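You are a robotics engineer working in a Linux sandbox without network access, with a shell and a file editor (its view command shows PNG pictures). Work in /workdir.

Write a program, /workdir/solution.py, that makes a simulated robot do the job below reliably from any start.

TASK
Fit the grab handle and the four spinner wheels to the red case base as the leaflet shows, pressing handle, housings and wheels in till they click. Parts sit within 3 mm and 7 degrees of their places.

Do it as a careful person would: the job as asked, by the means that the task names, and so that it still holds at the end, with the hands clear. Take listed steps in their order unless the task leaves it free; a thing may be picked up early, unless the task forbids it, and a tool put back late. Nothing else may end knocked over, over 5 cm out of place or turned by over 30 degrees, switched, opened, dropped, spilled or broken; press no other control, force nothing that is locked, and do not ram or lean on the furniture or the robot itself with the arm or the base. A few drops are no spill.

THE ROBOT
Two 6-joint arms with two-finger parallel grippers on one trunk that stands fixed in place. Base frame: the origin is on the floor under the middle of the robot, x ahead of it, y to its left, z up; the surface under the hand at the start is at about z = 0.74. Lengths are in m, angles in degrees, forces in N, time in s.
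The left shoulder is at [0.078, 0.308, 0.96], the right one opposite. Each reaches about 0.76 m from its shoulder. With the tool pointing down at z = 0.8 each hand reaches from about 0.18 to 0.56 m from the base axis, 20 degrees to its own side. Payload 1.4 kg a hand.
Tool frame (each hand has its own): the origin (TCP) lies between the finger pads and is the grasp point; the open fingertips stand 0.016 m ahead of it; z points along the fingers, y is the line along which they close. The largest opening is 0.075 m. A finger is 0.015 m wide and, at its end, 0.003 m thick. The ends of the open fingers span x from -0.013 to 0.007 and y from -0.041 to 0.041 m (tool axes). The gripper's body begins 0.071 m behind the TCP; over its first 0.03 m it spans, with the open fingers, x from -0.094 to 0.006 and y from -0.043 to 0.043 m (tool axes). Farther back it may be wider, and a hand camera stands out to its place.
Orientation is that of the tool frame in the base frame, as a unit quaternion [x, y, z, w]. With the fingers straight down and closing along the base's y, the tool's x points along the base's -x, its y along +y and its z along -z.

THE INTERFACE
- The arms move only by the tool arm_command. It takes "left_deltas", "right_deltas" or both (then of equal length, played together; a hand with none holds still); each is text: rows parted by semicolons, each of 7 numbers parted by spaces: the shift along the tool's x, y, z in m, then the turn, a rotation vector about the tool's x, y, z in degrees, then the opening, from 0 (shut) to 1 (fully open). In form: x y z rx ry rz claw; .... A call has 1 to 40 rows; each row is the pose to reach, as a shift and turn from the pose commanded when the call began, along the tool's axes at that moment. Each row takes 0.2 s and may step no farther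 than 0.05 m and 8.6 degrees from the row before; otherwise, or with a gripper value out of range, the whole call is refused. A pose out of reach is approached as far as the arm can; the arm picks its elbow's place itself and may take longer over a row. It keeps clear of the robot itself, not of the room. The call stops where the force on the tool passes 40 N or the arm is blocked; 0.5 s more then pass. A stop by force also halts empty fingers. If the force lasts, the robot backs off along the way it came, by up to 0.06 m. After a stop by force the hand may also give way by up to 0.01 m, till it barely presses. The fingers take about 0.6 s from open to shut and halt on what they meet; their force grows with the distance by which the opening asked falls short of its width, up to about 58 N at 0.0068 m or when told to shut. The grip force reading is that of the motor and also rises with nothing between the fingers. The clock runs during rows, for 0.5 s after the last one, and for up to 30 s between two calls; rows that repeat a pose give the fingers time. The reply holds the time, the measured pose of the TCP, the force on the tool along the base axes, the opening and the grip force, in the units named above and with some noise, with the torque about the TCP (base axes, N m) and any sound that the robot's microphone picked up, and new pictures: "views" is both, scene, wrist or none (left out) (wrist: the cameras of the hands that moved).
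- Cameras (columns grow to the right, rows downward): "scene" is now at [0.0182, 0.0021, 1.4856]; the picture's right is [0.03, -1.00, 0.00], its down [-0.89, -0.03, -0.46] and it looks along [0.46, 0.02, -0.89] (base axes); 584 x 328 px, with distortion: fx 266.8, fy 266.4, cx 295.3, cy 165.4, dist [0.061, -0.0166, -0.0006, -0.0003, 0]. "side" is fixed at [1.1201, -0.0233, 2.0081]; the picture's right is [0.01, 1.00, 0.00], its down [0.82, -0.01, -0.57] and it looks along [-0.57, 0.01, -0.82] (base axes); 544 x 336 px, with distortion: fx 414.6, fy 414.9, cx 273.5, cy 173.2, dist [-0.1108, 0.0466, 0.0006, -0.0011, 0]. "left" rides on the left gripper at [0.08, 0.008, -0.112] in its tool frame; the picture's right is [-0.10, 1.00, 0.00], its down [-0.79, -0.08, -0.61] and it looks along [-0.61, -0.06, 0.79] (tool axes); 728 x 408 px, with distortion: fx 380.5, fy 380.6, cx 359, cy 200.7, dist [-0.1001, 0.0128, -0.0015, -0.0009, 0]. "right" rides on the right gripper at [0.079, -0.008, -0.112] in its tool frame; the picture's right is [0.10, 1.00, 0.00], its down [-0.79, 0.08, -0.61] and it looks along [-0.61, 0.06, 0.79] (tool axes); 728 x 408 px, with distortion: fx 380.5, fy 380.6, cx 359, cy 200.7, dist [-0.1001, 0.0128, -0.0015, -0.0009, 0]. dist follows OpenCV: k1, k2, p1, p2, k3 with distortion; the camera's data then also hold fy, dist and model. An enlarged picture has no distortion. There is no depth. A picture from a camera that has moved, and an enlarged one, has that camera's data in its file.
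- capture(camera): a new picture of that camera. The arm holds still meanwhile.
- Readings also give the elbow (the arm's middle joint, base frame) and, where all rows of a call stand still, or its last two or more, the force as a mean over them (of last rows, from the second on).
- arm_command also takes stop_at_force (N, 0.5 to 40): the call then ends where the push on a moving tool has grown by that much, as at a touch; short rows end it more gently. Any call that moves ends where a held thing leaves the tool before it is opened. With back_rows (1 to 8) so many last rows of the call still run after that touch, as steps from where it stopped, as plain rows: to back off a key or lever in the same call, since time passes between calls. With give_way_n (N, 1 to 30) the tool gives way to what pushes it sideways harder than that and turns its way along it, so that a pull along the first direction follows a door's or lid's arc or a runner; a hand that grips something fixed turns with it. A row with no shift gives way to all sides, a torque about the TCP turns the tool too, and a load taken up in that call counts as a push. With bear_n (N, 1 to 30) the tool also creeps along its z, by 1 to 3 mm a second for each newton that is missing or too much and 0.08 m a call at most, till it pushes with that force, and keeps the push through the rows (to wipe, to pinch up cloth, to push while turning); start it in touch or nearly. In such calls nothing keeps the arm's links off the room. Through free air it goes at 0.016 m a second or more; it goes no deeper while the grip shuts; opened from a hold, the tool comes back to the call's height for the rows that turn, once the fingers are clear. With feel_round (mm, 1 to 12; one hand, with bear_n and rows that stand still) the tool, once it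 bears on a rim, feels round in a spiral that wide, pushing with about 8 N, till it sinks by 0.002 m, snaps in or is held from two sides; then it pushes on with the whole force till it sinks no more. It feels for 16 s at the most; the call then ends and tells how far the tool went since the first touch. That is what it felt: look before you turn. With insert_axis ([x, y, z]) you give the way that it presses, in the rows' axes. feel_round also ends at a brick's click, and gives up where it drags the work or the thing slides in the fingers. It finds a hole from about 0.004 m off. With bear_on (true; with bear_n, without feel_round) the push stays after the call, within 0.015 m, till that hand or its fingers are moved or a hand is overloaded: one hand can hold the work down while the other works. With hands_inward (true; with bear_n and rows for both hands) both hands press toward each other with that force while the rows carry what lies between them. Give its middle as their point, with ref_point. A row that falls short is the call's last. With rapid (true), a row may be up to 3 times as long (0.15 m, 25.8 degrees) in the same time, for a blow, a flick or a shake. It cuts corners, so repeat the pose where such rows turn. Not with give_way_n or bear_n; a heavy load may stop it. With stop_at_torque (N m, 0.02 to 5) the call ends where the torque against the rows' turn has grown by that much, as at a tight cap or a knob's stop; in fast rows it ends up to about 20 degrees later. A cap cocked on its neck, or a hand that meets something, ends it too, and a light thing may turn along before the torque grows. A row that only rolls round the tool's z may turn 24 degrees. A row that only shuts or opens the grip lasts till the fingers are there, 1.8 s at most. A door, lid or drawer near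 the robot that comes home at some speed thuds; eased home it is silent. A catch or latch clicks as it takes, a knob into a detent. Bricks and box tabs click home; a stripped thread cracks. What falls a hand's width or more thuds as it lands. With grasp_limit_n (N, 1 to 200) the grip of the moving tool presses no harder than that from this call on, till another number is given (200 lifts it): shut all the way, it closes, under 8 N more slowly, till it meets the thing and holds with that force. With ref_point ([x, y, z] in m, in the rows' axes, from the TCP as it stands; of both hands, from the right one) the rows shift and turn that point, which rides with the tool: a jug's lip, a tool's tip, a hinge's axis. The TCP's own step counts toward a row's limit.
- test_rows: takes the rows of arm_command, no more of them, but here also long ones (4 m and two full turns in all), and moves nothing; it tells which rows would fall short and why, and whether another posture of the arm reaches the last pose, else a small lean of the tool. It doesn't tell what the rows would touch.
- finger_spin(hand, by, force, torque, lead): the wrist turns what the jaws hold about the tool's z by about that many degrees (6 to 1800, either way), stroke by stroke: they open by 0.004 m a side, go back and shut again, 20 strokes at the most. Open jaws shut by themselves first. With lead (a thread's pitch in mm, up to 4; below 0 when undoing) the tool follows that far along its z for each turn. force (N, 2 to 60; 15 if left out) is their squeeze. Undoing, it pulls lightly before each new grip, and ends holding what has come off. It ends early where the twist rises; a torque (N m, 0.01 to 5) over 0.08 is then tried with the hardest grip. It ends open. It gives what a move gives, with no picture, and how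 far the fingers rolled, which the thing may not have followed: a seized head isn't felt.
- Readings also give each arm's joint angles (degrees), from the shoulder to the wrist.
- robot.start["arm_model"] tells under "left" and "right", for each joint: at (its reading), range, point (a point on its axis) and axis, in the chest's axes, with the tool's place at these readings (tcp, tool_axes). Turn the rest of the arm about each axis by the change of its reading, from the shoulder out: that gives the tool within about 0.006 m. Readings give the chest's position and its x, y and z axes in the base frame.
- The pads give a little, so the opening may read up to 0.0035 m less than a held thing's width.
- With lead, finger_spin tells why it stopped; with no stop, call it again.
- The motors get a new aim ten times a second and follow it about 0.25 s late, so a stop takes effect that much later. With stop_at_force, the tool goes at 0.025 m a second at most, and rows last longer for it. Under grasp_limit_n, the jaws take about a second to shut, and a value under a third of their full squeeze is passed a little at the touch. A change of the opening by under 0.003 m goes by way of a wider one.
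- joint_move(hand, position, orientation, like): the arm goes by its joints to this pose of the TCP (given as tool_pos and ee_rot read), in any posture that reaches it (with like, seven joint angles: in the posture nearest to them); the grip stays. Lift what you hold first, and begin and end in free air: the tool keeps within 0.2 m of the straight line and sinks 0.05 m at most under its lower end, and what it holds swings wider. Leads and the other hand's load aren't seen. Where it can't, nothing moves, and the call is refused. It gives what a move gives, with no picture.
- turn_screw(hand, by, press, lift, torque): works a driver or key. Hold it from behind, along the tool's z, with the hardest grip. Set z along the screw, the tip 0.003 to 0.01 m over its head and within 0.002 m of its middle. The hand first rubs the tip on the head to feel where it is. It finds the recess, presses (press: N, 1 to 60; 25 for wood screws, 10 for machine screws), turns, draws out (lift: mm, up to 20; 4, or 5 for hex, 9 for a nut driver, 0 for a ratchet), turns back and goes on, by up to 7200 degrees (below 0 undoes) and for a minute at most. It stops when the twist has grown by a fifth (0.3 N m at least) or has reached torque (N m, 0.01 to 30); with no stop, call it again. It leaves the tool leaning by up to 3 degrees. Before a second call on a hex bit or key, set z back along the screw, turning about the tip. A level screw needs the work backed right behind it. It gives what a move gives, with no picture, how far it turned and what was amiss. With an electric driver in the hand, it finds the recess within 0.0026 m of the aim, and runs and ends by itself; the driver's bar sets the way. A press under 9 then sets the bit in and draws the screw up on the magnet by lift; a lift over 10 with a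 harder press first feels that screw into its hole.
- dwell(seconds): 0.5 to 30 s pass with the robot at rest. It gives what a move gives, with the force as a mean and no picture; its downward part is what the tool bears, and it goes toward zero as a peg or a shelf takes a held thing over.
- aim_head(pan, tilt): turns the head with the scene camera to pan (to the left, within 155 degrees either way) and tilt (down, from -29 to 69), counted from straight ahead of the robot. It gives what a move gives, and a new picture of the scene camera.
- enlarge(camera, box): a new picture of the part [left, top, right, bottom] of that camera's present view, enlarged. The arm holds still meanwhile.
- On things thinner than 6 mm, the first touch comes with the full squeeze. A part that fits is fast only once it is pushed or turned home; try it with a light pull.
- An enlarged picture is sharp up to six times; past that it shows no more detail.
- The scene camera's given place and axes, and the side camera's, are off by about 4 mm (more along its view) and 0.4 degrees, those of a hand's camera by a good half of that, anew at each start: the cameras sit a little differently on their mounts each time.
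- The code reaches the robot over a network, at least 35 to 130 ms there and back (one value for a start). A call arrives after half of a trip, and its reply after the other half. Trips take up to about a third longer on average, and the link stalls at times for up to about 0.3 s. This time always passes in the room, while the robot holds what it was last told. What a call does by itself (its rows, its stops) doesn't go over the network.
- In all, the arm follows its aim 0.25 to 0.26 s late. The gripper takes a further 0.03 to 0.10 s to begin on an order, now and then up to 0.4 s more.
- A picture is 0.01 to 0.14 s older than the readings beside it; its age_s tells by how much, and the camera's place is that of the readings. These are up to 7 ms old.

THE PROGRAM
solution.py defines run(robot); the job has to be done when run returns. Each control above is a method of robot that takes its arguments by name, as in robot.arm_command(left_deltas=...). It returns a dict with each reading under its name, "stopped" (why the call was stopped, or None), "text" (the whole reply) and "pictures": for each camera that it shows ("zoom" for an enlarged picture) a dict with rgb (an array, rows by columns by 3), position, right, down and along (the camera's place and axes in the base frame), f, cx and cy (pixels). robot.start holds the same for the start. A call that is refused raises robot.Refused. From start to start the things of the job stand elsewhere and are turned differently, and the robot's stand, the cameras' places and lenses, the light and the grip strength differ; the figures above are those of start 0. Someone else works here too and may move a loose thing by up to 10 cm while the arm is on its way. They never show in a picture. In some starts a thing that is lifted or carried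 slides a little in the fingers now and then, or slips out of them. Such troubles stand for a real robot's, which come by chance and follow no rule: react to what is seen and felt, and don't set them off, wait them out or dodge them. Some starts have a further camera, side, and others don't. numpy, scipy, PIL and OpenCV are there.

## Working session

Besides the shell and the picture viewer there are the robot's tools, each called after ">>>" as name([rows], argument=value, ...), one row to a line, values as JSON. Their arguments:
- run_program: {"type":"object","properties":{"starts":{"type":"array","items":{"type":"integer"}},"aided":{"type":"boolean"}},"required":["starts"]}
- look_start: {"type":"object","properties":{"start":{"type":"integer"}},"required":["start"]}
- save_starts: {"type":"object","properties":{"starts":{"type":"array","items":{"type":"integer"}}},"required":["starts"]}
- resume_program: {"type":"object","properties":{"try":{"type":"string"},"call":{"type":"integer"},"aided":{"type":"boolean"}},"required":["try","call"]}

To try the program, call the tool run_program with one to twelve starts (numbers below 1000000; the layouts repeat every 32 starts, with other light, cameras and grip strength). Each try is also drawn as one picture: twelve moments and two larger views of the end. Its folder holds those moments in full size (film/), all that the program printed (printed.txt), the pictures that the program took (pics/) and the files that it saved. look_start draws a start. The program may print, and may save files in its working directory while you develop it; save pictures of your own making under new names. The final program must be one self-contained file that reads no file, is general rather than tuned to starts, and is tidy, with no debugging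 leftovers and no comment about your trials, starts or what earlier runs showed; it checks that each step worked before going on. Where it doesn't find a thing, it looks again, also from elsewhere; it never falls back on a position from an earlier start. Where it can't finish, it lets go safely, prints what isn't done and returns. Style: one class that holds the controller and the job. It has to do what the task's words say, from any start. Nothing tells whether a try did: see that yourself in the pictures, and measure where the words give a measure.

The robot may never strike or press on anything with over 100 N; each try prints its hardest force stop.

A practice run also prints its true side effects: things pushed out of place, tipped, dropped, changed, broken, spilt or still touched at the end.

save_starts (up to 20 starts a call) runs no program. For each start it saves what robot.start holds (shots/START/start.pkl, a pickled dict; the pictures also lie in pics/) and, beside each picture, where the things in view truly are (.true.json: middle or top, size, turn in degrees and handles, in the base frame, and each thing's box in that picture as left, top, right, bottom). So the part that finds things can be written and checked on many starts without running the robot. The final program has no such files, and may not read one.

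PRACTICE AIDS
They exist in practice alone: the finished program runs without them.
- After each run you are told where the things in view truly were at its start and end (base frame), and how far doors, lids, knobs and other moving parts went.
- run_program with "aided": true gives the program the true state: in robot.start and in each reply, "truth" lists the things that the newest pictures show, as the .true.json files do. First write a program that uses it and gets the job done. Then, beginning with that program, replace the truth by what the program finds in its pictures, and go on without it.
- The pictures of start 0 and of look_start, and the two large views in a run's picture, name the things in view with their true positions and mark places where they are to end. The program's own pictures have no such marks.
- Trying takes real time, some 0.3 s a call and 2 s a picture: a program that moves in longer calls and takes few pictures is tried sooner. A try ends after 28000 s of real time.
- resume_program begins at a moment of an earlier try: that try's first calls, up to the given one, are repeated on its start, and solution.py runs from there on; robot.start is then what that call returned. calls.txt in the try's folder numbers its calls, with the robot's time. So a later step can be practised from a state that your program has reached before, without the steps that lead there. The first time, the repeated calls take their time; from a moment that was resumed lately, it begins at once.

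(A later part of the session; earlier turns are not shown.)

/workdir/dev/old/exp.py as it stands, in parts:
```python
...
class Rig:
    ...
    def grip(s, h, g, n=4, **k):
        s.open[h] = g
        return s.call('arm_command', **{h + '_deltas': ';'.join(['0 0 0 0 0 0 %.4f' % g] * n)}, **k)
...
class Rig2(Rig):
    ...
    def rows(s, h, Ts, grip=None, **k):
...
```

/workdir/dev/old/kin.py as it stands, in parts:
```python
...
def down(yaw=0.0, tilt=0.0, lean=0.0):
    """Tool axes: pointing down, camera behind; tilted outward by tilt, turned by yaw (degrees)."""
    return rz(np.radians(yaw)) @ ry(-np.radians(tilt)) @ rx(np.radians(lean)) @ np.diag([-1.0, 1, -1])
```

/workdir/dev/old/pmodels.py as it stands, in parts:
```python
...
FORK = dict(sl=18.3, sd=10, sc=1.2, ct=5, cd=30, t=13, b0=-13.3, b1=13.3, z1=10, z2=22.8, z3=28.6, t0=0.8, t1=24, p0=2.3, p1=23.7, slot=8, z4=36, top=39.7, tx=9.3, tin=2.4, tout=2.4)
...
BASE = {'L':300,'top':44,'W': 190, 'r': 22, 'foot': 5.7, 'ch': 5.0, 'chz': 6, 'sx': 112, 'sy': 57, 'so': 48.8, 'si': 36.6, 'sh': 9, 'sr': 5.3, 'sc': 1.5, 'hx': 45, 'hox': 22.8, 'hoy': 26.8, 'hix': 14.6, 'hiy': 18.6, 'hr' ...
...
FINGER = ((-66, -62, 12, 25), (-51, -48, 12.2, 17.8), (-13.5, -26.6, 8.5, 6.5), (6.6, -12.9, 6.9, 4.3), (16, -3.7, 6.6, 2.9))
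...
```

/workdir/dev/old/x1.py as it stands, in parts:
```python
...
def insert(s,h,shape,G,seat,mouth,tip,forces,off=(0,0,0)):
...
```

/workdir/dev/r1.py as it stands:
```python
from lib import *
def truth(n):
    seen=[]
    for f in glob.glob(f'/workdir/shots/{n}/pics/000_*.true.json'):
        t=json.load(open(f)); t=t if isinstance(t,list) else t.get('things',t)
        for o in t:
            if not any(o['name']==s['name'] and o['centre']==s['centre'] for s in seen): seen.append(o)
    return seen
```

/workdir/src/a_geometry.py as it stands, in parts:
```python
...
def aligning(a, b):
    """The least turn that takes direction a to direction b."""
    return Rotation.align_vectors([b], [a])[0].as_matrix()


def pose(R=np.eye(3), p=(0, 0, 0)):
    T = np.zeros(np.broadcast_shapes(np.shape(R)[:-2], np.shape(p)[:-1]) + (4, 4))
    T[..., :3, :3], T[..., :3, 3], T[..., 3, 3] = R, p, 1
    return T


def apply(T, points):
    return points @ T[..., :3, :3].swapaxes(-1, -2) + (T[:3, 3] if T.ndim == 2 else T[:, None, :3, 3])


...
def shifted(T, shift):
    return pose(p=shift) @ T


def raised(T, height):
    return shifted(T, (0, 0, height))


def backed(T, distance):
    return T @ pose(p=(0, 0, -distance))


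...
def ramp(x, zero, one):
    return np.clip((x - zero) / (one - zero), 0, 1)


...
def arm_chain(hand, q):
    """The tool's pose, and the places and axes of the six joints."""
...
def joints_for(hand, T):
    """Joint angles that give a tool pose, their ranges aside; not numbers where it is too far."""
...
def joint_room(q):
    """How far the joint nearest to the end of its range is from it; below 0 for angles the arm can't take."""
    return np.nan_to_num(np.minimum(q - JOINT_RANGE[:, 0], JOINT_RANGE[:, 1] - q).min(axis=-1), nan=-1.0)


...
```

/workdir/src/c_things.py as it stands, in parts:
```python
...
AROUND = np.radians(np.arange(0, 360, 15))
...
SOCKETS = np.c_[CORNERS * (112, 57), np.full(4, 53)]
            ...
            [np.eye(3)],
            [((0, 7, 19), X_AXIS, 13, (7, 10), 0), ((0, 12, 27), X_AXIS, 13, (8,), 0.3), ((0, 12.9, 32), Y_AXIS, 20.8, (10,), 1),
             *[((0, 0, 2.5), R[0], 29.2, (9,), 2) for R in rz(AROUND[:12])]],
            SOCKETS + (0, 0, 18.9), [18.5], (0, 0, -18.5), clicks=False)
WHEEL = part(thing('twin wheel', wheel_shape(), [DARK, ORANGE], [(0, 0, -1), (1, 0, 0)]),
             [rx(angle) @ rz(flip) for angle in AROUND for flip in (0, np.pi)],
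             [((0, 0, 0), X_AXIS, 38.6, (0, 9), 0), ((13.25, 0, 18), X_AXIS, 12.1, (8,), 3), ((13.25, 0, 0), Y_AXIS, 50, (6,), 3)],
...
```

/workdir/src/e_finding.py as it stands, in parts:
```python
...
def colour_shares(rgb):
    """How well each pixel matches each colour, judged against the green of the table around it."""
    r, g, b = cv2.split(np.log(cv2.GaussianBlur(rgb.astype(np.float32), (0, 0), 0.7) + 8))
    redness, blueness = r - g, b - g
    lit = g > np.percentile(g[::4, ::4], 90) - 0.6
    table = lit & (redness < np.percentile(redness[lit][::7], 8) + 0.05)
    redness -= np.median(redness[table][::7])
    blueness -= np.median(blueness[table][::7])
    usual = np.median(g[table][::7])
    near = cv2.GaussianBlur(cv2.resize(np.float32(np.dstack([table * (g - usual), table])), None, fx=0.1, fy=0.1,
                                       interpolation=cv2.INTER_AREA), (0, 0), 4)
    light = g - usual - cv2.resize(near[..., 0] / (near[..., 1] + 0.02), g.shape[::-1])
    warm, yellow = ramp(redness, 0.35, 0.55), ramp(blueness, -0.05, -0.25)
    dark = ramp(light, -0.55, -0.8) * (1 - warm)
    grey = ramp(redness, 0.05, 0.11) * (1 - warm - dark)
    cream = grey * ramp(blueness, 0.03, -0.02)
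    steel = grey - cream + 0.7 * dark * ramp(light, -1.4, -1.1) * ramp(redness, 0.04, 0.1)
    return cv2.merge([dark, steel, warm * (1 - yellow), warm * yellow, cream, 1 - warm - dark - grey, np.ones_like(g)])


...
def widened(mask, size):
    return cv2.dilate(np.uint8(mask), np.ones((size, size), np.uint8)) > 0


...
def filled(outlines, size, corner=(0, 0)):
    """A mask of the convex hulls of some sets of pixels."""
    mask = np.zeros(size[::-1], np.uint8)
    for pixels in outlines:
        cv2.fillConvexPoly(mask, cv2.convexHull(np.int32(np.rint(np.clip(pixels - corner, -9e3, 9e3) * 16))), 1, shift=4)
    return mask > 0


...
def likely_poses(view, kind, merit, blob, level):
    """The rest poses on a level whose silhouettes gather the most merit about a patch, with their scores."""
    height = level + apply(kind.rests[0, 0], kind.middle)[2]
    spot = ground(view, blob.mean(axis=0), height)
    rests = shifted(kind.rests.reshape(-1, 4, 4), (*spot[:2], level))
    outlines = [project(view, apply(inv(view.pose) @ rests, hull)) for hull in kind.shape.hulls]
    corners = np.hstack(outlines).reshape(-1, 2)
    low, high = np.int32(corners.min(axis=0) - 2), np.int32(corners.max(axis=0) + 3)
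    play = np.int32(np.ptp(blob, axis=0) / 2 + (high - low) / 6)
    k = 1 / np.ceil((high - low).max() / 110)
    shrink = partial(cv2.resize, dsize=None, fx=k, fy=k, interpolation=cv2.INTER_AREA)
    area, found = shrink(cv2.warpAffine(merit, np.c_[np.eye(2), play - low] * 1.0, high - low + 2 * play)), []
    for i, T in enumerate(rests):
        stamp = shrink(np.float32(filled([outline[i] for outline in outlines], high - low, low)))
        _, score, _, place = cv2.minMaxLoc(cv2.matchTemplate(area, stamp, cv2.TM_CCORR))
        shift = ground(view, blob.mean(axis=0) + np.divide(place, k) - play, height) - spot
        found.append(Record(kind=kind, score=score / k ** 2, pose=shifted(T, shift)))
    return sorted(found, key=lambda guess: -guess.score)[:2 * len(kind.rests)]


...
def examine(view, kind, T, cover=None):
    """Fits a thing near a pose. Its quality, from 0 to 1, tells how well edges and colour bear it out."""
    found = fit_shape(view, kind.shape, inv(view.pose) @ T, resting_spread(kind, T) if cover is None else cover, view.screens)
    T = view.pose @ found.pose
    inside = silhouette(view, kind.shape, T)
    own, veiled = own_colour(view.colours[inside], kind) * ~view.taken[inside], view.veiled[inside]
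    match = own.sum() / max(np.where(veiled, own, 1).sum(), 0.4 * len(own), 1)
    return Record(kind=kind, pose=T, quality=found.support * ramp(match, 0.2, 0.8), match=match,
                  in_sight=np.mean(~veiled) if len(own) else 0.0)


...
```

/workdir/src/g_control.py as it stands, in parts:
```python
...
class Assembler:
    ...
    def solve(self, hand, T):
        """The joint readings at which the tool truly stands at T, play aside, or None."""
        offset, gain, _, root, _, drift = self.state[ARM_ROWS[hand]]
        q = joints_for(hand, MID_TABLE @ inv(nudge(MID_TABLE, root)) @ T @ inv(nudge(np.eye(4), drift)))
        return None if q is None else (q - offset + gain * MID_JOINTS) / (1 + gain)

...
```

View /tmp/m.png

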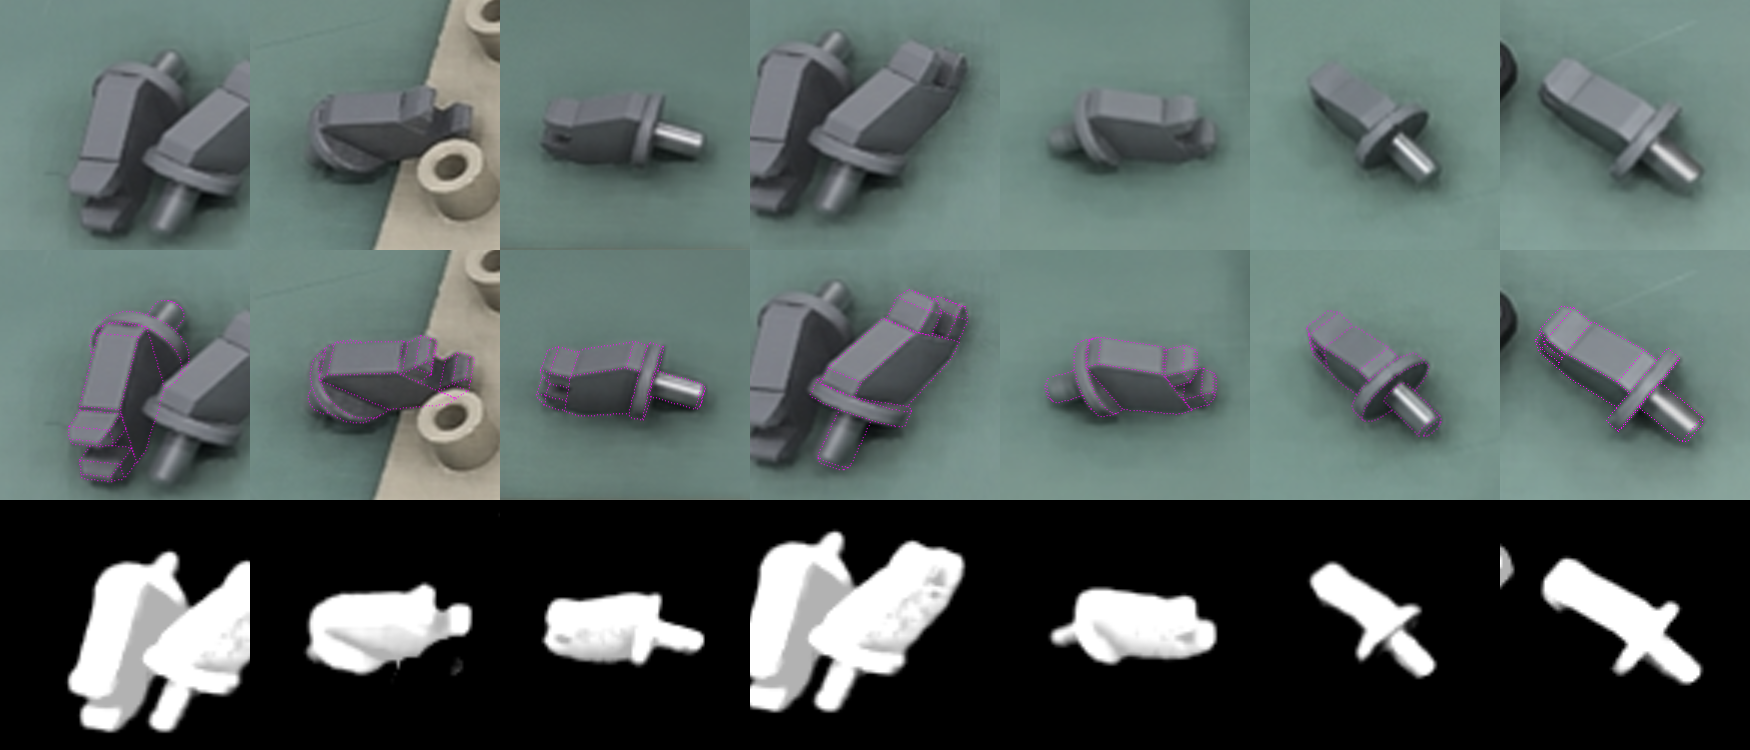

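```bash
cd /workdir; python3 - <<'E'
s=open('src/e_finding.py').read()
s=s.replace("grey = ramp(redness, 0.05, 0.11)","grey = ramp(redness, 0.04, 0.085)").replace("ramp(match, 0.2, 0.8)","ramp(match, 0.2, 0.72)")
s=s.replace('''        stamp = shrink(np.float32(filled([outline[i] for outline in outlines], high - low, low)))
''','''        inside = filled([outline[i] for outline in outlines], high - low, low)
        stamp = shrink(np.float32(1.5 * inside - 0.5 * widened(inside, 7)))
''').replace("corners.min(axis=0) - 2), np.int32(corners.max(axis=0) + 3)","corners.min(axis=0) - 4), np.int32(corners.max(axis=0) + 5)")
s=s.replace('''    return sorted(found, key=lambda guess: -guess.score)[:2 * len(kind.rests)]''','''    crowd = min(len(blob) / inside.sum(), 2.0)
    return sorted(found, key=lambda guess: -guess.score)[:int(len(kind.rests) * max(2, 2.5 * crowd ** 2))]''')
open('src/e_finding.py','w').write(s)
E
python3 dev/d1.py
```

```text
1 17 [0.37 0.53 0.36 5.66 3.07]
  twin wheel      q 0.41 m 0.86 twin wheel [-4.64  1.51  0.1 ] tilt 4/0 yaw 53/53
  wheel fork      q 0.48 m 0.85 wheel fork [-7.51 -4.36 -0.2 ] tilt 69/68 yaw -112/-115
  wheel fork      q 0.41 m 0.81 wheel fork [-7.3  -2.41 -0.69] tilt 57/56 yaw -175/-174
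  wheel fork      q 0.41 m 0.81 wheel fork [-8.87 -1.69 -0.66] tilt 68/68 yaw -3/-3
  wheel fork      q 0.38 m 0.85 wheel fork [-6.8  -3.41 -0.71] tilt 67/68 yaw 86/84
2 17 [0.44 0.52 0.39 5.49 2.39]
  wheel fork      q 0.43 m 0.76 wheel fork [-2.82  1.4  -0.79] tilt 68/68 yaw -33/-34
  wheel fork      q 0.42 m 0.84 wheel fork [-4.74 -0.01  0.26] tilt 71/68 yaw -177/-178
  wheel fork      q 0.38 m 0.85 wheel fork [-3.68  0.25  0.32] tilt 108/108 yaw 51/56
  wheel fork      q 0.34 m 0.67 wheel fork [-2.52  0.49 -0.75] tilt 67/68 yaw -40/-39
5 17 [0.43 0.61 0.38 5.03 1.11]
  wheel fork      q 0.49 m 0.86 wheel fork [-1.88 -0.64  0.32] tilt 71/68 yaw -109/-110
  wheel fork      q 0.49 m 0.83 wheel fork [-1.39 -1.33 -0.15] tilt 69/68 yaw 13/15
  wheel fork      q 0.42 m 0.84 wheel fork [-4.42 -0.89 -0.71] tilt 67/68 yaw 156/156
  wheel fork      q 0.39 m 0.88 wheel fork [-6.6  -2.43 -0.65] tilt 66/68 yaw 90/89
6 17 [0.3  0.29 0.35 3.85 1.29]
  wheel fork      q 0.43 m 0.83 wheel fork [14.51  4.48 -0.69] tilt 68/68 yaw -14/-14
  wheel fork      q 0.39 m 0.79 wheel fork [10.03  3.9  -0.6 ] tilt 66/66 yaw 172/173
  wheel fork      q 0.38 m 0.80 wheel fork [14.33  6.63 -0.09] tilt 104/105 yaw 132/136
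  wheel fork      q 0.37 m 0.87 wheel fork [14.68  8.16 -0.11] tilt 68/68 yaw 78/77
```

```bash
cd /workdir; cat > src/f_planning.py <<'E'
# ---------------------------------------------------------------- room for the hand

CELL = 2.5 * MM
MAP_CORNER, MAP_CELLS = np.array([0.1, -0.75]), np.array([330, 600])
MAP_PLACES = np.dstack([MAP_CORNER + CELL * (np.indices(MAP_CELLS).transpose(1, 2, 0) + 0.5), np.full(MAP_CELLS, TABLE_Z)])
LEVELS = np.r_[np.arange(0, 56), np.arange(56, 160, 5)]
BACK_OFF, HOVER = 0.025, 0.05


def hand_points(side):
    """Rows of place, radius and the way that the point goes with the opening; for the fingers and for the body."""
    depths, back, front, thick = np.transpose(FINGER)
    rungs = np.r_[16, 12, np.arange(6.6, -50, -7)]
    rim = [(np.interp(z, depths, edge), z) for edge in (back, front) for z in rungs] + [(1.5, 16)]
    fingers = [(x, way * (1 + share * (np.interp(z, depths, thick) + LEAST_PLAY / MM - 1)), z, 0, way)
               for (x, z), share, way in product(rim, (0, 0.5, 1), (1, -1))]
    across = np.linspace(-94, 8, 7)
    rail = [(x, y, z, 0, 0) for x, y, z in product(across, np.linspace(-43, 43, 6), (-71, -101))
            if z == -71 or abs(y) == 43 or x in (-94, 8)]
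    slides = [(x + 3, way * y, -58, 0, way) for x, y, way in product(across, (4, 30), (1, -1))]
    camera = [(x, side * y, z, 0, 0) for x, y, z in product((74, 89, 104), (-6, 22), (-138, -122, -106))]
    round_parts = [(x, 8 * side, -128, 10, 0) for x in (10, 30, 50)] + [(-44, 0, z, 31, 0) for z in (-110, -135)]
    return [np.array(rows) * (MM, MM, MM, MM, 1) for rows in (fingers, rail + slides + camera + round_parts)]


HAND_POINTS = {hand: hand_points(side) for hand, side in SIDE.items()}


def hand_spheres(hand, q, widths):
    """Where the fingers' points are, where the spheres of hand and forearm are, and their radii."""
    T, places, axes = arm_chain(hand, q)
    fingers, body = (apply(T, rows[:, :3]) + (widths / 2 * T[:, :3, 1].T).T[:, None] * rows[:, 4:] for rows in HAND_POINTS[hand])
    arm = np.stack([places[4], places[4] + 0.072 * axes[4], *np.linspace(places[3], places[2], 5)], axis=1)
    return fingers, np.hstack([body, arm]), np.r_[HAND_POINTS[hand][1][:, 3], 0.042, 0.04, [0.048] * 5]


def cells_of(points):
    return tuple(np.moveaxis(np.clip(((points[..., :2] - MAP_CORNER) / CELL).astype(int), 0, MAP_CELLS - 1), -1, 0))


def relief(heights, things):
    """A map of heights over the table with these things added."""
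    heights = heights.copy()
    for item in things:
        points = apply(item.pose, item.kind.points)
        np.maximum.at(heights, cells_of(points), points[:, 2] - TABLE_Z)
    return cv2.morphologyEx(heights, cv2.MORPH_CLOSE, np.ones((3, 3), np.uint8))


def distance_field(heights):
    """For each level over each cell, the distance to the nearest thing that stands on the table."""
    field = np.empty((len(LEVELS), *MAP_CELLS), np.float32)
    across, up = np.full(MAP_CELLS, np.inf, np.float32), np.zeros(MAP_CELLS, np.float32)
    for k, (level, step) in enumerate(zip(LEVELS, np.diff(LEVELS, prepend=0))):
        flat = np.minimum(cv2.distanceTransform(np.uint8(heights <= (level + 0.1) * CELL), cv2.DIST_L2, 3), 999)
        up += step
        slant = cv2.magnitude(across, up)
        nearer = flat <= slant
        np.copyto(across, flat, where=nearer)
        np.copyto(up, 0, where=nearer)
        field[k] = np.minimum(flat, slant) * CELL
    return field


def clearance(field, points):
    level = np.searchsorted(LEVELS, np.maximum(points[..., 2] - TABLE_Z, 0) / CELL, 'right') - 1
    return field[(level, *cells_of(points))]


def hand_room(field, hand, q, widths):
    """The fingers' clearances, their height over the table, and the least clearance of all else."""
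    fingers, spheres, radii = hand_spheres(hand, q, widths)
    body = np.minimum(clearance(field, spheres), spheres[..., 2] - TABLE_Z) - radii
    return clearance(field, fingers), fingers[..., 2].min(axis=1) - TABLE_Z, body.min(axis=1)


def stance_risks(field, hand, solve, offset, poses, widths):
    """How risky it is to bring the tool to each pose and away again; infinite where it can't be done."""
    risks = np.full(len(poses), np.inf)
    tilt = np.arccos(np.clip(-poses[:, 2, 2], -1, 1))
    upright = np.flatnonzero((tilt < 80 * DEG) & (poses[:, 1, 3] * SIDE[hand] > -0.27))
    for use in np.array_split(upright, len(upright) // 4000 + 1):
        back = backed(poses[use], BACK_OFF)
        q = solve(np.array([poses[use], back, raised(back, HOVER)]))
        room = np.minimum(joint_room(q), 80 * DEG - np.abs(np.nan_to_num(q[..., 4]))).min(axis=0)
        keep = room > 3 * DEG
        use, room, q = use[keep], room[keep], joints_for(hand, np.array([poses[use], back])[:, keep])
        fingers, height, body = hand_room(field, hand, q[0], widths[use])
        fingers_back, _, body_back = hand_room(field, hand, q[1], widths[use])
        fingers, body = np.minimum(fingers, fingers_back), np.minimum(body, body_back)
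        touching = np.sum(fingers == 0, axis=1)
        risk = (5 * ramp(fingers.min(axis=1), 8 * MM, 0) ** 2 + 1.5 * touching + 3 * ramp(height, 4 * MM, 0) ** 2
                + 8 * ramp(body, 16 * MM, 0) ** 2 + 3 * ramp(room, 16 * DEG, 0) ** 2 + (tilt[use] / (45 * DEG)) ** 2)
        risks[use] = np.where((touching < 9) & (height > -0.5 * MM) & (body > 2 * MM), risk, np.inf)
    return risks


def free_spots(field, table, count=12):
    """Places on the table, well apart, with room to set a part down."""
    x, y, _ = MAP_PLACES.T.swapaxes(1, 2)
    edge = cv2.distanceTransform(np.uint8(table), cv2.DIST_L2, 3) * CELL
    room = np.minimum(field[0], edge) * ((x > 0.23) & (x < 0.6) & (np.abs(y) < 0.48))
    merit = np.where(room > 0.042, np.minimum(room, 0.075) - 0.04 * np.hypot(x - 0.36, y), 0)
    spots = []
    while len(spots) < count and merit.max() > 0:
        spot = MAP_PLACES[np.unravel_index(merit.argmax(), merit.shape)]
        merit[np.hypot(x - spot[0], y - spot[1]) < 0.1] = 0
        spots.append(spot)
    return np.reshape(spots, (-1, 3))
E
python3 - <<'E'
s=open('/workdir/src/f_planning.py').read()
s=s.replace("def stance_risks(field, hand, solve, offset, poses, widths):","def stance_risks(field, hand, poses, widths):")
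s=s.replace("q = solve(np.array([poses[use], back, raised(back, HOVER)]))","q = joints_for(hand, np.array([poses[use], back, raised(back, HOVER)]))")
s=s.replace("keep = room > 3 * DEG","keep = room > 7 * DEG").replace("joints_for(hand, np.array([poses[use], back])[:, keep])","q[:, keep]").replace("ramp(room, 16 * DEG, 0)","ramp(room, 20 * DEG, 4 * DEG)").replace("80 * DEG - np.abs(np.nan","85 * DEG - np.abs(np.nan")
s+='''

# ---------------------------------------------------------------- choosing grips and stations

RELAY_RISK = 3.0


def weigh(field, hands, stations, grips):
    """The risk for each pose of a part, each hand and each grip."""
    poses, widths = (stations[:, None] @ grips.poses).reshape(-1, 4, 4), np.tile(grips.widths, len(stations))
    return np.stack([stance_risks(field, hand, poses, widths).reshape(len(stations), -1) for hand in hands], axis=1)


def by_sort(risks, grips):
    return np.minimum.reduceat(risks, np.flatnonzero(np.diff(grips.sorts, prepend=-1)), axis=-1)


def plan_ahead(field, grips, stations):
    """Fills in the risk that is still to come once a part rests at each station.

    Gives, for each hand and grip, the risk to come once the part is held that way.
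    """
    risks = by_sort(weigh(field, SIDE, np.array([station.pose for station in stations]), grips), grips)
    final = np.array([station.final for station in stations])
    toll = np.array([station.toll for station in stations])
    onward = np.where(final, toll, np.inf)
    for _ in range(4):
        held = (risks + onward[:, None, None]).min(axis=0)
        onward = toll + np.where(final, 0, (risks + by_sort(grips.risks, grips) + held).min(axis=(1, 2)))
    for station, risk in zip(stations, onward):
        station.onward = risk
    return held[:, grips.sorts]


def table_stations(kind, spots):
    """Ways to set a part down between two grips."""
    return [Record(pose=shifted(rest, spot), seat=None, final=False, toll=RELAY_RISK + 1.5 * min(k, 2))
            for k, rests in enumerate(kind.rests[:3]) for rest in rests[::2] for spot in spots]
'''
open('/workdir/src/f_planning.py','w').write(s)
E
cat > dev/p1.py <<'E'
import sys; sys.path.insert(0,'/workdir/dev')
from r1 import *
KN={k.name:k for k in PARTS+STANDS}; KN['red case base']=BASE
def world(n):
    out=[]; rng=np.random.default_rng(n)
    for o in truth(n):
        k=KN[o['name']]; R=rz(o['yaw']*DEG)
        if k is FORK: R=R@rx(-o['tilt']*DEG) if o['tilt']<80 else R@aligning((rng.choice([-1,1])*np.sin(o['tilt']*DEG),0,-np.cos(o['tilt']*DEG)),-Z_AXIS)
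        T=pose(R,np.array(o['centre'])-R@k.middle)
        if k is FORK and o['tilt']>80: T=raised(T,.74+(.006 if o['centre'][2]>.757 else 0)-apply(T,k.points)[:,2].min())
        out.append(Record(kind=k,pose=T))
    B=[o for o in out if o.kind is BASE][0]
    far=max([o.pose[0,3]+.045 for o in out if o.kind in PARTS and abs(o.pose[1,3]-B.pose[1,3]-.03)<.23]+[B.pose[0,3]+.21])
    out.append(Record(kind=LEAFLET,pose=pose(p=(far,B.pose[1,3]+.03,.74))))
    return out,B
def sim(n,kinds):
    W,B=world(n); H0=np.zeros(MAP_CELLS,np.float32); x,y=MAP_PLACES[...,0],MAP_PLACES[...,1]
    H0[(x<.155)&(abs(y)<.425)]=.14; H0[y>B.pose[1,3]+.62]=.39; table=(x>B.pose[0,3]-.23)&(y<B.pose[1,3]+.62)&(y>B.pose[1,3]-.62)
    log=[]; worst=0; t0=time.time()
    for kind in PARTS:
        free=list(range(kind.count)); todo=[o for o in W if o.kind is kind]
        if kind not in kinds:
            for o,s in zip(todo,kind.seats): o.pose=B.pose@s
            continue
        for it in range(14):
            if not todo: break
            best=None
            for relay in (0,1):
              for o in todo:
                field=distance_field(relief(H0,[p for p in W if p is not o]))
                seats=[i for i in free if not any(getattr(p,'seat',None)==i for p in todo if p is not o)]
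                far=max((B.pose@kind.seats[i])[0,3] for i in seats)
                st=[Record(pose=B.pose@kind.seats[i]@pose(rz(a)),seat=i,final=a==0,toll=20*(far-(B.pose@kind.seats[i])[0,3])+(RELAY_RISK if a else 0)) for i in seats for a in (AROUND if kind is FORK else [0])]
                if relay: st+=table_stations(kind,free_spots(field,table))
                held=plan_ahead(field,kind.grips,st); first=weigh(field,SIDE,o.pose[None],kind.grips)[0]
                tot=first+kind.grips.risks+held; h,g=np.unravel_index(tot.argmin(),tot.shape)
                if best is None or tot[h,g]<best[0]: best=(tot[h,g],o,list(SIDE)[h],g,st,field,first[h,g])
              if best[0]<10: break
            r,o,h,g,st,field,f=best
            if not np.isfinite(r): log.append('%s STUCK %s'%(kind.name,[(np.round(o.pose[:2,3],2).tolist(),int(np.arccos(o.pose[2,2])/DEG)) for o in todo])); worst=99; break
            G=Record(poses=kind.symmetries@kind.grips.poses[g],widths=np.full(len(kind.symmetries),kind.grips.widths[g]))
            c=weigh(field,[h],np.array([s.pose for s in st]),G)[:,0]; tot=c+np.array([s.onward for s in st])[:,None]; i,j=np.unravel_index(tot.argmin(),tot.shape)
            tl=lambda T:np.arccos(-T[2,2])/DEG
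            log.append('%s%s%s w%d %.0f/%.0f t%.0f/%.0f%s'%(kind.name.split()[1][:2],'F' if kind is FORK and o.pose[2,2]<0 else '',h[0],kind.grips.widths[g]*1e3,f,c[i,j],tl(o.pose@kind.grips.poses[g]),tl(st[i].pose@G.poses[j]),'' if st[i].final else '>tab' if st[i].seat is None else '>hou'))
            o.pose=st[i].pose; o.seat=st[i].seat; worst=max(worst,f,c[i,j])
            if st[i].final: free.remove(o.seat); todo=[p for p in todo if p is not o]
    print(n,'worst %.1f'%worst,'%.0fs'%(time.time()-t0),'; '.join(log),flush=True)
if __name__=='__main__':
    for n in map(int,sys.argv[2:]): sim(n,[PARTS[int(c)] for c in sys.argv[1]])
E
export OMP_NUM_THREADS=1; python3 dev/p1.py 0123 0 2 > /tmp/a.txt 2>&1 & python3 dev/p1.py 0123 1 5; wait; cat /tmp/a.txt
```

```text
1 worst 99.0 10s grab handle STUCK [([0.28, -0.26], 0)]; swivel housing STUCK [([0.31, 0.2], 0), ([0.31, 0.3], 0), ([0.3, 0.11], 0), ([0.43, 0.31], 0)]; wheel fork STUCK [([0.41, 0.43], 68), ([0.54, 0.43], 56), ([0.66, 0.34], 68), ([0.38, 0.4], 68)]; twin wheel STUCK [([0.5, -0.1], 0), ([0.35, -0.3], 0), ([0.36, -0.21], 0), ([0.65, -0.3], 0)]
5 worst 99.0 13s grab handle STUCK [([0.27, -0.32], 0)]; swivel housing STUCK [([0.49, 0.34], 0), ([0.24, 0.28], 0), ([0.3, 0.13], 0), ([0.36, 0.38], 0)]; wheel fork STUCK [([0.55, 0.15], 68), ([0.58, 0.27], 68), ([0.21, 0.2], 68), ([0.23, 0.12], 68)]; twin wheel STUCK [([0.42, -0.48], 0), ([0.52, -0.2], 0), ([0.61, -0.38], 0), ([0.58, -0.46], 0)]
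0 worst 99.0 10s grab handle STUCK [([0.29, -0.28], 0)]; swivel housing STUCK [([0.52, 0.41], 0), ([0.26, 0.33], 0), ([0.26, 0.0], 0), ([0.27, 0.18], 0)]; wheel fork STUCK [([0.38, 0.24], 68), ([0.46, 0.29], 68), ([0.58, 0.01], 105), ([0.56, 0.09], 66)]; twin wheel STUCK [([0.24, -0.07], 0), ([0.33, -0.32], 0), ([0.46, -0.42], 0), ([0.6, -0.4], 0)]
2 worst 99.0 11s grab handle STUCK [([0.44, -0.52], 0)]; swivel housing STUCK [([0.38, 0.24], 0), ([0.27, 0.19], 0), ([0.45, 0.38], 0), ([0.28, 0.03], 0)]; wheel fork STUCK [([0.5, 0.27], 108), ([0.64, 0.22], 68), ([0.55, 0.35], 68), ([0.36, 0.16], 68)]; twin wheel STUCK [([0.59, -0.41], 0), ([0.27, -0.49], 0), ([0.26, -0.31], 0), ([0.38, -0.27], 0)]
```

```bash
cd /workdir; cat > /tmp/p2.py <<'E'
import sys; sys.path.insert(0,'/workdir/dev')
from p1 import *
W,B=world(0); o=[o for o in W if o.kind is HANDLE][0]
H=relief(np.zeros(MAP_CELLS,np.float32),[p for p in W if p is not o]); field=distance_field(H)
P=o.pose@HANDLE.grips.poses; k=np.argsort(P[:,2,2])[:6]; q=joints_for('right',P[k]); print(q/DEG,joint_room(q)/DEG)
f,h,b=hand_room(field,'right',q,HANDLE.grips.widths[k]); print(f.min(1),h,b)
print(stance_risks(field,'right',P[k],HANDLE.grips.widths[k]))
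print(field[:,100,200],H.max())
E
python3 /tmp/p2.py
```

```text
[[ 10.98  13.27 143.89  22.84  -0.   -77.02]
 [  0.    12.29 145.25  22.46   0.    92.  ]
 [-11.12  12.76 144.61  22.64  -0.    80.88]
 [ 21.07  15.56 140.62  23.83   0.   -66.93]
 [ 16.17  14.27 142.48  23.25   0.   -71.83]
 [ -5.59  12.34 145.18  22.48  -0.    86.41]] [31.11 26.   30.39 34.38 32.52 29.82]
[nan nan nan nan nan nan] [0.02 0.02 0.02 0.02 0.02 0.02] [nan nan nan nan nan nan]
[inf inf inf inf inf inf]
[nan nan nan nan nan nan nan nan nan nan nan nan nan nan nan nan nan nan nan nan nan nan nan nan nan nan nan nan nan nan nan nan nan nan nan nan nan nan nan
 nan nan nan nan nan nan nan nan nan nan nan nan nan nan nan nan nan nan nan nan nan nan nan nan nan nan nan nan nan nan nan nan nan nan nan nan nan nan] 0.257
```

```bash
cd /workdir; sed -i 's/np.full(MAP_CELLS, np.inf, np.float32)/np.full(MAP_CELLS, 999, np.float32)/' src/f_planning.py; export OMP_NUM_THREADS=1; python3 dev/p1.py 0123 0 2 > /tmp/a.txt 2>&1 & python3 dev/p1.py 0123 1 5; wait; cat /tmp/a.txt
```

```text
1 worst 3.5 13s har w22 0/0 t30/30; hol w54 0/1 t0/0; hor w54 0/1 t30/30; hol w54 0/1 t0/0; hol w54 0/1 t15/15; fol w13 2/1 t23/45; fol w13 2/1 t11/45; fol w13 1/0 t38/30>hou; fol w13 0/0 t0/0; fol w29 3/3 t40/40>tab; fol w13 0/1 t23/45; whr w38 0/0 t0/30; whl w38 0/0 t30/15; whr w38 0/0 t30/15; whr w12 1/3 t45/60
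5 worst 2.2 13s har w22 0/0 t0/0; hol w54 0/1 t15/15; hor w54 0/1 t15/15; hol w54 0/1 t0/0; hol w54 0/1 t30/30; fol w13 2/1 t23/45; fol w13 1/1 t38/30; for w13 1/1 t23/45>hou; for w13 0/0 t0/0; fol w29 0/1 t16/16>tab; fol w13 2/2 t38/30; whr w38 0/0 t0/15; whr w38 0/0 t30/30; whr w38 2/0 t0/0; whr w50 0/0 t15/15
0 worst 99.0 15s har w22 0/0 t15/15; hol w54 0/1 t15/15; hor w54 0/1 t15/15; hol w54 0/1 t15/15; hol w54 0/2 t0/0; fol w13 2/1 t21/45>hou; fol w13 0/0 t15/15; fol w13 0/3 t7/75; fol w13 4/2 t8/60>hou; for w13 0/0 t15/15; wheel fork STUCK [([0.58, 0.01], 105)]; whr w38 0/0 t0/15; whr w38 0/1 t0/45; whr w38 0/0 t30/0; whl w50 0/0 t15/15
2 worst 99.0 15s har w22 0/0 t15/15; hor w54 0/1 t0/0; hol w54 0/3 t15/15; hol w54 0/2 t0/0; hol w54 1/3 t30/30; fol w13 0/1 t23/45; fol w13 1/3 t7/75; fol w29 0/1 t16/16>tab; for w13 1/1 t23/45; wheel fork STUCK [([0.5, 0.27], 108)]; whr w38 0/0 t0/15; whr w38 0/1 t0/30; whr w38 0/0 t15/0; whr w50 0/0 t15/15
```

```bash
cd /workdir; cat > /tmp/p2.py <<'E'
import sys; sys.path.insert(0,'/workdir/dev')
from p1 import *
G=FORK.grips
# which grips are possible on open table for each rest (ignoring reach), and upright in a housing
field=distance_field(relief(np.zeros(MAP_CELLS,np.float32),[]))
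B=pose(rz(-np.pi/2),(.42,0,.74))
fb=distance_field(relief(np.zeros(MAP_CELLS,np.float32),[Record(kind=BASE,pose=B)]+[Record(kind=HOUSING,pose=B@s) for s in HOUSING.seats]+[Record(kind=HANDLE,pose=B@HANDLE.seats[0])]))
R=[]
for rests in FORK.rests[:2]:
    R.append(weigh(field,['left'],np.array([shifted(r,(x,.3,.74)) for r in rests for x in (.3,.42)]),G).min((0,1)))
R.append(weigh(fb,SIDE,np.array([B@s@pose(rz(a)) for s in FORK.seats for a in AROUND]),G).min((0,1)))
R=np.array(R); print(np.isfinite(R).sum(1))
for a,b in ((1,0),(1,2)):
    t=R[a]+R[b]
    for g in np.argsort(t)[:6]: print(a,b,'w',G.widths[g],R[a,g].round(1),R[b,g].round(1),'z',G.poses[g,:3,2],'y',G.poses[g,:3,1],'x',G.poses[g,:3,0])
E
python3 /tmp/p2.py
```

```text
[ 62   0 146]
1 0 w 0.013000000000000001 inf inf z [ 0.   -0.87  0.5 ] y [1. 0. 0.] x [ 0.   -0.5  -0.87]
1 0 w 0.013000000000000001 inf inf z [ 0.   -0.87  0.5 ] y [1. 0. 0.] x [ 0.   -0.5  -0.87]
1 0 w 0.013000000000000001 inf inf z [ 0.   -0.97  0.26] y [1. 0. 0.] x [ 0.   -0.26 -0.97]
1 0 w 0.013000000000000001 inf inf z [ 0.   -0.97  0.26] y [1. 0. 0.] x [ 0.   -0.26 -0.97]
1 0 w 0.013000000000000001 inf inf z [ 0. -1.  0.] y [1. 0. 0.] x [ 0. -0. -1.]
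1 0 w 0.013000000000000001 inf inf z [ 0. -1.  0.] y [1. 0. 0.] x [ 0. -0. -1.]
1 2 w 0.013000000000000001 inf inf z [ 0.   -0.87  0.5 ] y [1. 0. 0.] x [ 0.   -0.5  -0.87]
1 2 w 0.013000000000000001 inf inf z [ 0.   -0.87  0.5 ] y [1. 0. 0.] x [ 0.   -0.5  -0.87]
1 2 w 0.013000000000000001 inf inf z [ 0.   -0.97  0.26] y [1. 0. 0.] x [ 0.   -0.26 -0.97]
1 2 w 0.013000000000000001 inf inf z [ 0.   -0.97  0.26] y [1. 0. 0.] x [ 0.   -0.26 -0.97]
1 2 w 0.013000000000000001 inf inf z [ 0. -1.  0.] y [1. 0. 0.] x [ 0. -0. -1.]
1 2 w 0.013000000000000001 inf inf z [ 0. -1.  0.] y [1. 0. 0.] x [ 0. -0. -1.]
```

```bash
cd /workdir; python3 - <<'E'
s=open('src/c_things.py').read()
a=s.index("            [((0, 7, 19), X_AXIS"); b=s.index("            SOCKETS + (0, 0, 18.9), [18.5]")
s=s[:a]+'''            [((0, 7, 19), X_AXIS, 13, (7, 10), 0), ((0, 12, 27), X_AXIS, 13, (8,), 0.3),
             *[((0, y, z), (0, 0.829, -0.559), 24.4, (10, 12), 1) for y, z in ((7.5, 19), (9.5, 22))],
             *[((0, 0, 2.5), R[0], 29.2, (9,), 3) for R in rz(AROUND[:12])],
             *[((0, 0, -12), R[0], 10, (10,), 2) for R in rz(AROUND[:12])]],
'''+s[b:]
open('src/c_things.py','w').write(s)
E
python3 /tmp/p2.py;  export OMP_NUM_THREADS=1; python3 dev/p1.py 2 0 2 3 4 6 7 8  > /tmp/a.txt 2>&1 & python3 dev/p1.py 2 9 10 11 12 13 14 15; wait; cat /tmp/a.txt
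```

```text
[ 66  72 146]
1 0 w 0.013000000000000001 inf inf z [ 0.   -0.87  0.5 ] y [1. 0. 0.] x [ 0.   -0.5  -0.87]
1 0 w 0.013000000000000001 inf inf z [ 0.   -0.87  0.5 ] y [1. 0. 0.] x [ 0.   -0.5  -0.87]
1 0 w 0.013000000000000001 inf inf z [ 0.   -0.97  0.26] y [1. 0. 0.] x [ 0.   -0.26 -0.97]
1 0 w 0.013000000000000001 inf inf z [ 0.   -0.97  0.26] y [1. 0. 0.] x [ 0.   -0.26 -0.97]
1 0 w 0.013000000000000001 inf inf z [ 0. -1.  0.] y [1. 0. 0.] x [ 0. -0. -1.]
1 0 w 0.013000000000000001 inf inf z [ 0. -1.  0.] y [1. 0. 0.] x [ 0. -0. -1.]
1 2 w 0.013000000000000001 inf inf z [ 0.   -0.87  0.5 ] y [1. 0. 0.] x [ 0.   -0.5  -0.87]
1 2 w 0.013000000000000001 inf inf z [ 0.   -0.87  0.5 ] y [1. 0. 0.] x [ 0.   -0.5  -0.87]
1 2 w 0.013000000000000001 inf inf z [ 0.   -0.97  0.26] y [1. 0. 0.] x [ 0.   -0.26 -0.97]
1 2 w 0.013000000000000001 inf inf z [ 0.   -0.97  0.26] y [1. 0. 0.] x [ 0.   -0.26 -0.97]
1 2 w 0.013000000000000001 inf inf z [ 0. -1.  0.] y [1. 0. 0.] x [ 0. -0. -1.]
1 2 w 0.013000000000000001 inf inf z [ 0. -1.  0.] y [1. 0. 0.] x [ 0. -0. -1.]
9 worst 99.0 8s fol w13 1/0 t38/30; fol w13 0/2 t8/60>hou; for w13 1/1 t45/45; fol w13 2/1 t23/45; wheel fork STUCK [([0.62, 0.39], 94)]
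10 worst 99.0 8s fol w13 0/3 t3/75; fol w13 0/1 t23/45>hou; fol w13 1/1 t45/45; fol w13 1/0 t38/30>hou; fol w13 1/1 t45/45; wheel fork STUCK [([0.45, 0.35], 105)]
11 worst 99.0 18s fol w13 0/3 t7/75>hou; fol w13 0/0 t0/0; fol w13 3/2 t8/60>hou; for w13 0/0 t15/15; fol w29 1/1 t16/16>tab; fol w13 2/2 t38/30; wheel fork STUCK [([0.34, 0.54], 105)]
12 worst 99.0 13s fol w13 1/0 t38/30>hou; fol w13 1/0 t15/15; fol w13 0/3 t7/75; wheel fork STUCK [([0.62, 0.06], 68), ([0.54, 0.37], 105)]
13 worst 99.0 28s fol w29 0/1 t16/15>tab; fol w13 0/1 t23/45; wheel fork STUCK [([0.63, 0.22], 105), ([0.76, 0.25], 68), ([0.51, 0.37], 105)]
14 worst 99.0 22s fol w13 0/2 t23/45; fol w29 0/0 t7/7>tab; fol w13 0/1 t23/45; wheel fork STUCK [([0.51, 0.35], 105), ([0.43, 0.26], 105)]
15 worst 3.3 14s fol w13 1/1 t23/45>hou; for w13 0/0 t30/30; fol w13 0/2 t8/60>hou; for w13 1/1 t45/45; fol w13 0/3 t7/75>hou; fol w13 0/0 t0/0>hou; for w13 0/0 t0/0; fol w13 0/0 t22/22>tab; fol w13 0/1 t23/45>hou; fol w13 0/0 t0/0
0 worst 99.0 10s fol w13 2/1 t21/45>hou; fol w13 0/0 t15/15; fol w13 0/3 t7/75; fol w13 4/2 t8/60>hou; for w13 0/0 t15/15; wheel fork STUCK [([0.58, 0.01], 105)]
2 worst 99.0 13s fol w13 0/1 t23/45; fol w13 1/3 t7/75; fol w29 0/1 t16/16>tab; for w13 1/1 t23/45; wheel fork STUCK [([0.5, 0.27], 108)]
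3 worst 99.0 12s fol w13 1/1 t23/45>hou; for w13 0/0 t15/15; fol w13 1/1 t38/30>hou; for w13 0/1 t30/30; fol w13 0/2 t6/60>hou; for w13 0/0 t15/15; wheel fork STUCK [([0.21, 0.15], 105)]
4 worst 4.1 15s fol w13 2/0 t36/30; fol w13 0/1 t23/45>hou; for w13 0/0 t15/15; fol w29 1/2 t16/26>tab; fol w13 0/1 t23/45; fol w29 4/1 t37/37>tab; fol w13 0/1 t23/45
6 worst 99.0 12s fol w13 1/1 t21/45; fol w13 0/1 t23/45>hou; for w13 0/0 t30/30; wheel fork STUCK [([0.54, 0.43], 105), ([0.66, 0.13], 68)]
7 worst 99.0 27s fol w13 0/1 t24/45>hou; fol w13 0/0 t15/15; fol w29 6/0 t7/7>tab; fol w13 0/1 t23/45; foFl w10 16/3 t76/27>tab; fol w13 1/0 t38/30; wheel fork STUCK [([0.58, 0.23], 105)]
8 worst 99.0 10s fol w13 1/0 t38/30>hou; fol w13 0/0 t15/15; fol w13 0/3 t7/75; fol w13 0/2 t9/60>hou; fol w13 0/1 t30/30; wheel fork STUCK [([0.55, 0.12], 105)]
```

```bash
cd /workdir; cat > /tmp/p3.py <<'E'
import sys; sys.path.insert(0,'/workdir/dev')
from p1 import *
G=FORK.grips
print({float(w):int((G.widths==w).sum()) for w in set(G.widths)})
def room(T,w):
    f,b=(apply(T,r[:,:3])+w/2*T[:3,1]*r[:,4:] for r in HAND_POINTS['left'])
    return f[:,2].min()*1e3,(b[:,2]-HAND_POINTS['left'][1][:,3]).min()*1e3,np.arccos(-T[2,2])/DEG
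for g,(T,w) in enumerate(zip(G.poses,G.widths)):
    a=room(FORK.rests[1][0]@T,w); up=room(raised(T,.072),w); le=room(FORK.rests[0][0]@T,w)
    if a[2]<62 and (up[2]<90 or le[2]<62) and a[1]>-5: print('w%.0f'%(w*1e3),'flat %.0f %.0f t%.0f'%a,'| up %.0f %.0f t%.0f'%up,'| lean %.0f %.0f t%.0f'%le,'z',T[:3,2],'x',T[:3,0])
E
python3 /tmp/p3.py
```

```text
{0.013000000000000001: 81, 0.0292: 264, 0.01: 264}
w29 flat -7 7 t61 | up 27 -19 t90 | lean -2 13 t37 z [ 0.5   0.87 -0.  ] x [0. 0. 1.]
w29 flat -7 12 t58 | up 14 -45 t105 | lean -2 -13 t47 z [0.48 0.84 0.26] x [-0.13 -0.22  0.97]
w29 flat -7 2 t58 | up 48 -64 t105 | lean -4 22 t47 z [0.48 0.84 0.26] x [ 0.13  0.22 -0.97]
w29 flat -6 12 t57 | up 5 -67 t120 | lean -7 -39 t60 z [0.43 0.75 0.5 ] x [-0.25 -0.43  0.87]
w29 flat -6 14 t57 | up 35 -89 t120 | lean -3 -14 t60 z [0.43 0.75 0.5 ] x [ 0.25  0.43 -0.87]
w29 flat -6 20 t53 | up 44 4 t75 | lean -5 16 t43 z [ 0.68  0.68 -0.26] x [0.18 0.18 0.97]
w29 flat -5 7 t47 | up 62 -30 t90 | lean -6 25 t49 z [ 0.71  0.71 -0.  ] x [-0. -0. -1.]
w29 flat -5 32 t43 | up 14 -45 t105 | lean -5 -28 t58 z [0.68 0.68 0.26] x [-0.18 -0.18  0.97]
w29 flat -5 27 t43 | up 48 -64 t105 | lean -6 6 t58 z [0.68 0.68 0.26] x [ 0.18  0.18 -0.97]
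w29 flat -7 7 t61 | up 27 -19 t90 | lean -66 -149 t143 z [ 0.5  -0.87 -0.  ] x [ 0. -0.  1.]
w10 flat 5 19 t61 | up 13 -34 t90 | lean -2 13 t37 z [ 0.5   0.87 -0.  ] x [0. 0. 1.]
w10 flat 5 24 t58 | up -1 -60 t105 | lean -2 -13 t47 z [0.48 0.84 0.26] x [-0.13 -0.22  0.97]
w10 flat 6 24 t57 | up -10 -82 t120 | lean -7 -39 t60 z [0.43 0.75 0.5 ] x [-0.25 -0.43  0.87]
w10 flat 6 26 t57 | up 20 -104 t120 | lean -4 -19 t60 z [0.43 0.75 0.5 ] x [ 0.25  0.43 -0.87]
w10 flat 5 38 t47 | up 13 -34 t90 | lean -4 -4 t49 z [ 0.71  0.71 -0.  ] x [0. 0. 1.]
w10 flat 6 43 t43 | up -1 -60 t105 | lean -4 -26 t58 z [0.68 0.68 0.26] x [-0.18 -0.18  0.97]
w10 flat 6 56 t33 | up 13 -34 t90 | lean -4 -24 t62 z [ 0.87  0.5  -0.  ] x [0. 0. 1.]
w10 flat 8 70 t21 | up 13 -34 t90 | lean -17 -46 t76 z [ 0.97  0.26 -0.  ] x [0. 0. 1.]
w10 flat 11 81 t15 | up 13 -34 t90 | lean -32 -66 t90 z [ 1.  0. -0.] x [0. 0. 1.]
w10 flat 8 70 t21 | up 13 -34 t90 | lean -46 -92 t104 z [ 0.97 -0.26 -0.  ] x [ 0. -0.  1.]
w10 flat 6 56 t33 | up 13 -34 t90 | lean -57 -112 t118 z [ 0.87 -0.5  -0.  ] x [ 0. -0.  1.]
w10 flat 5 38 t47 | up 13 -34 t90 | lean -64 -134 t131 z [ 0.71 -0.71 -0.  ] x [ 0. -0.  1.]
w10 flat 5 19 t61 | up 13 -34 t90 | lean -68 -155 t143 z [ 0.5  -0.87 -0.  ] x [ 0. -0.  1.]/tmp/p3.py:7: RuntimeWarning: invalid value encountered in arccos
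  return f[:,2].min()*1e3,(b[:,2]-HAND_POINTS['left'][1][:,3]).min()*1e3,np.arccos(-T[2,2])/DEG
```

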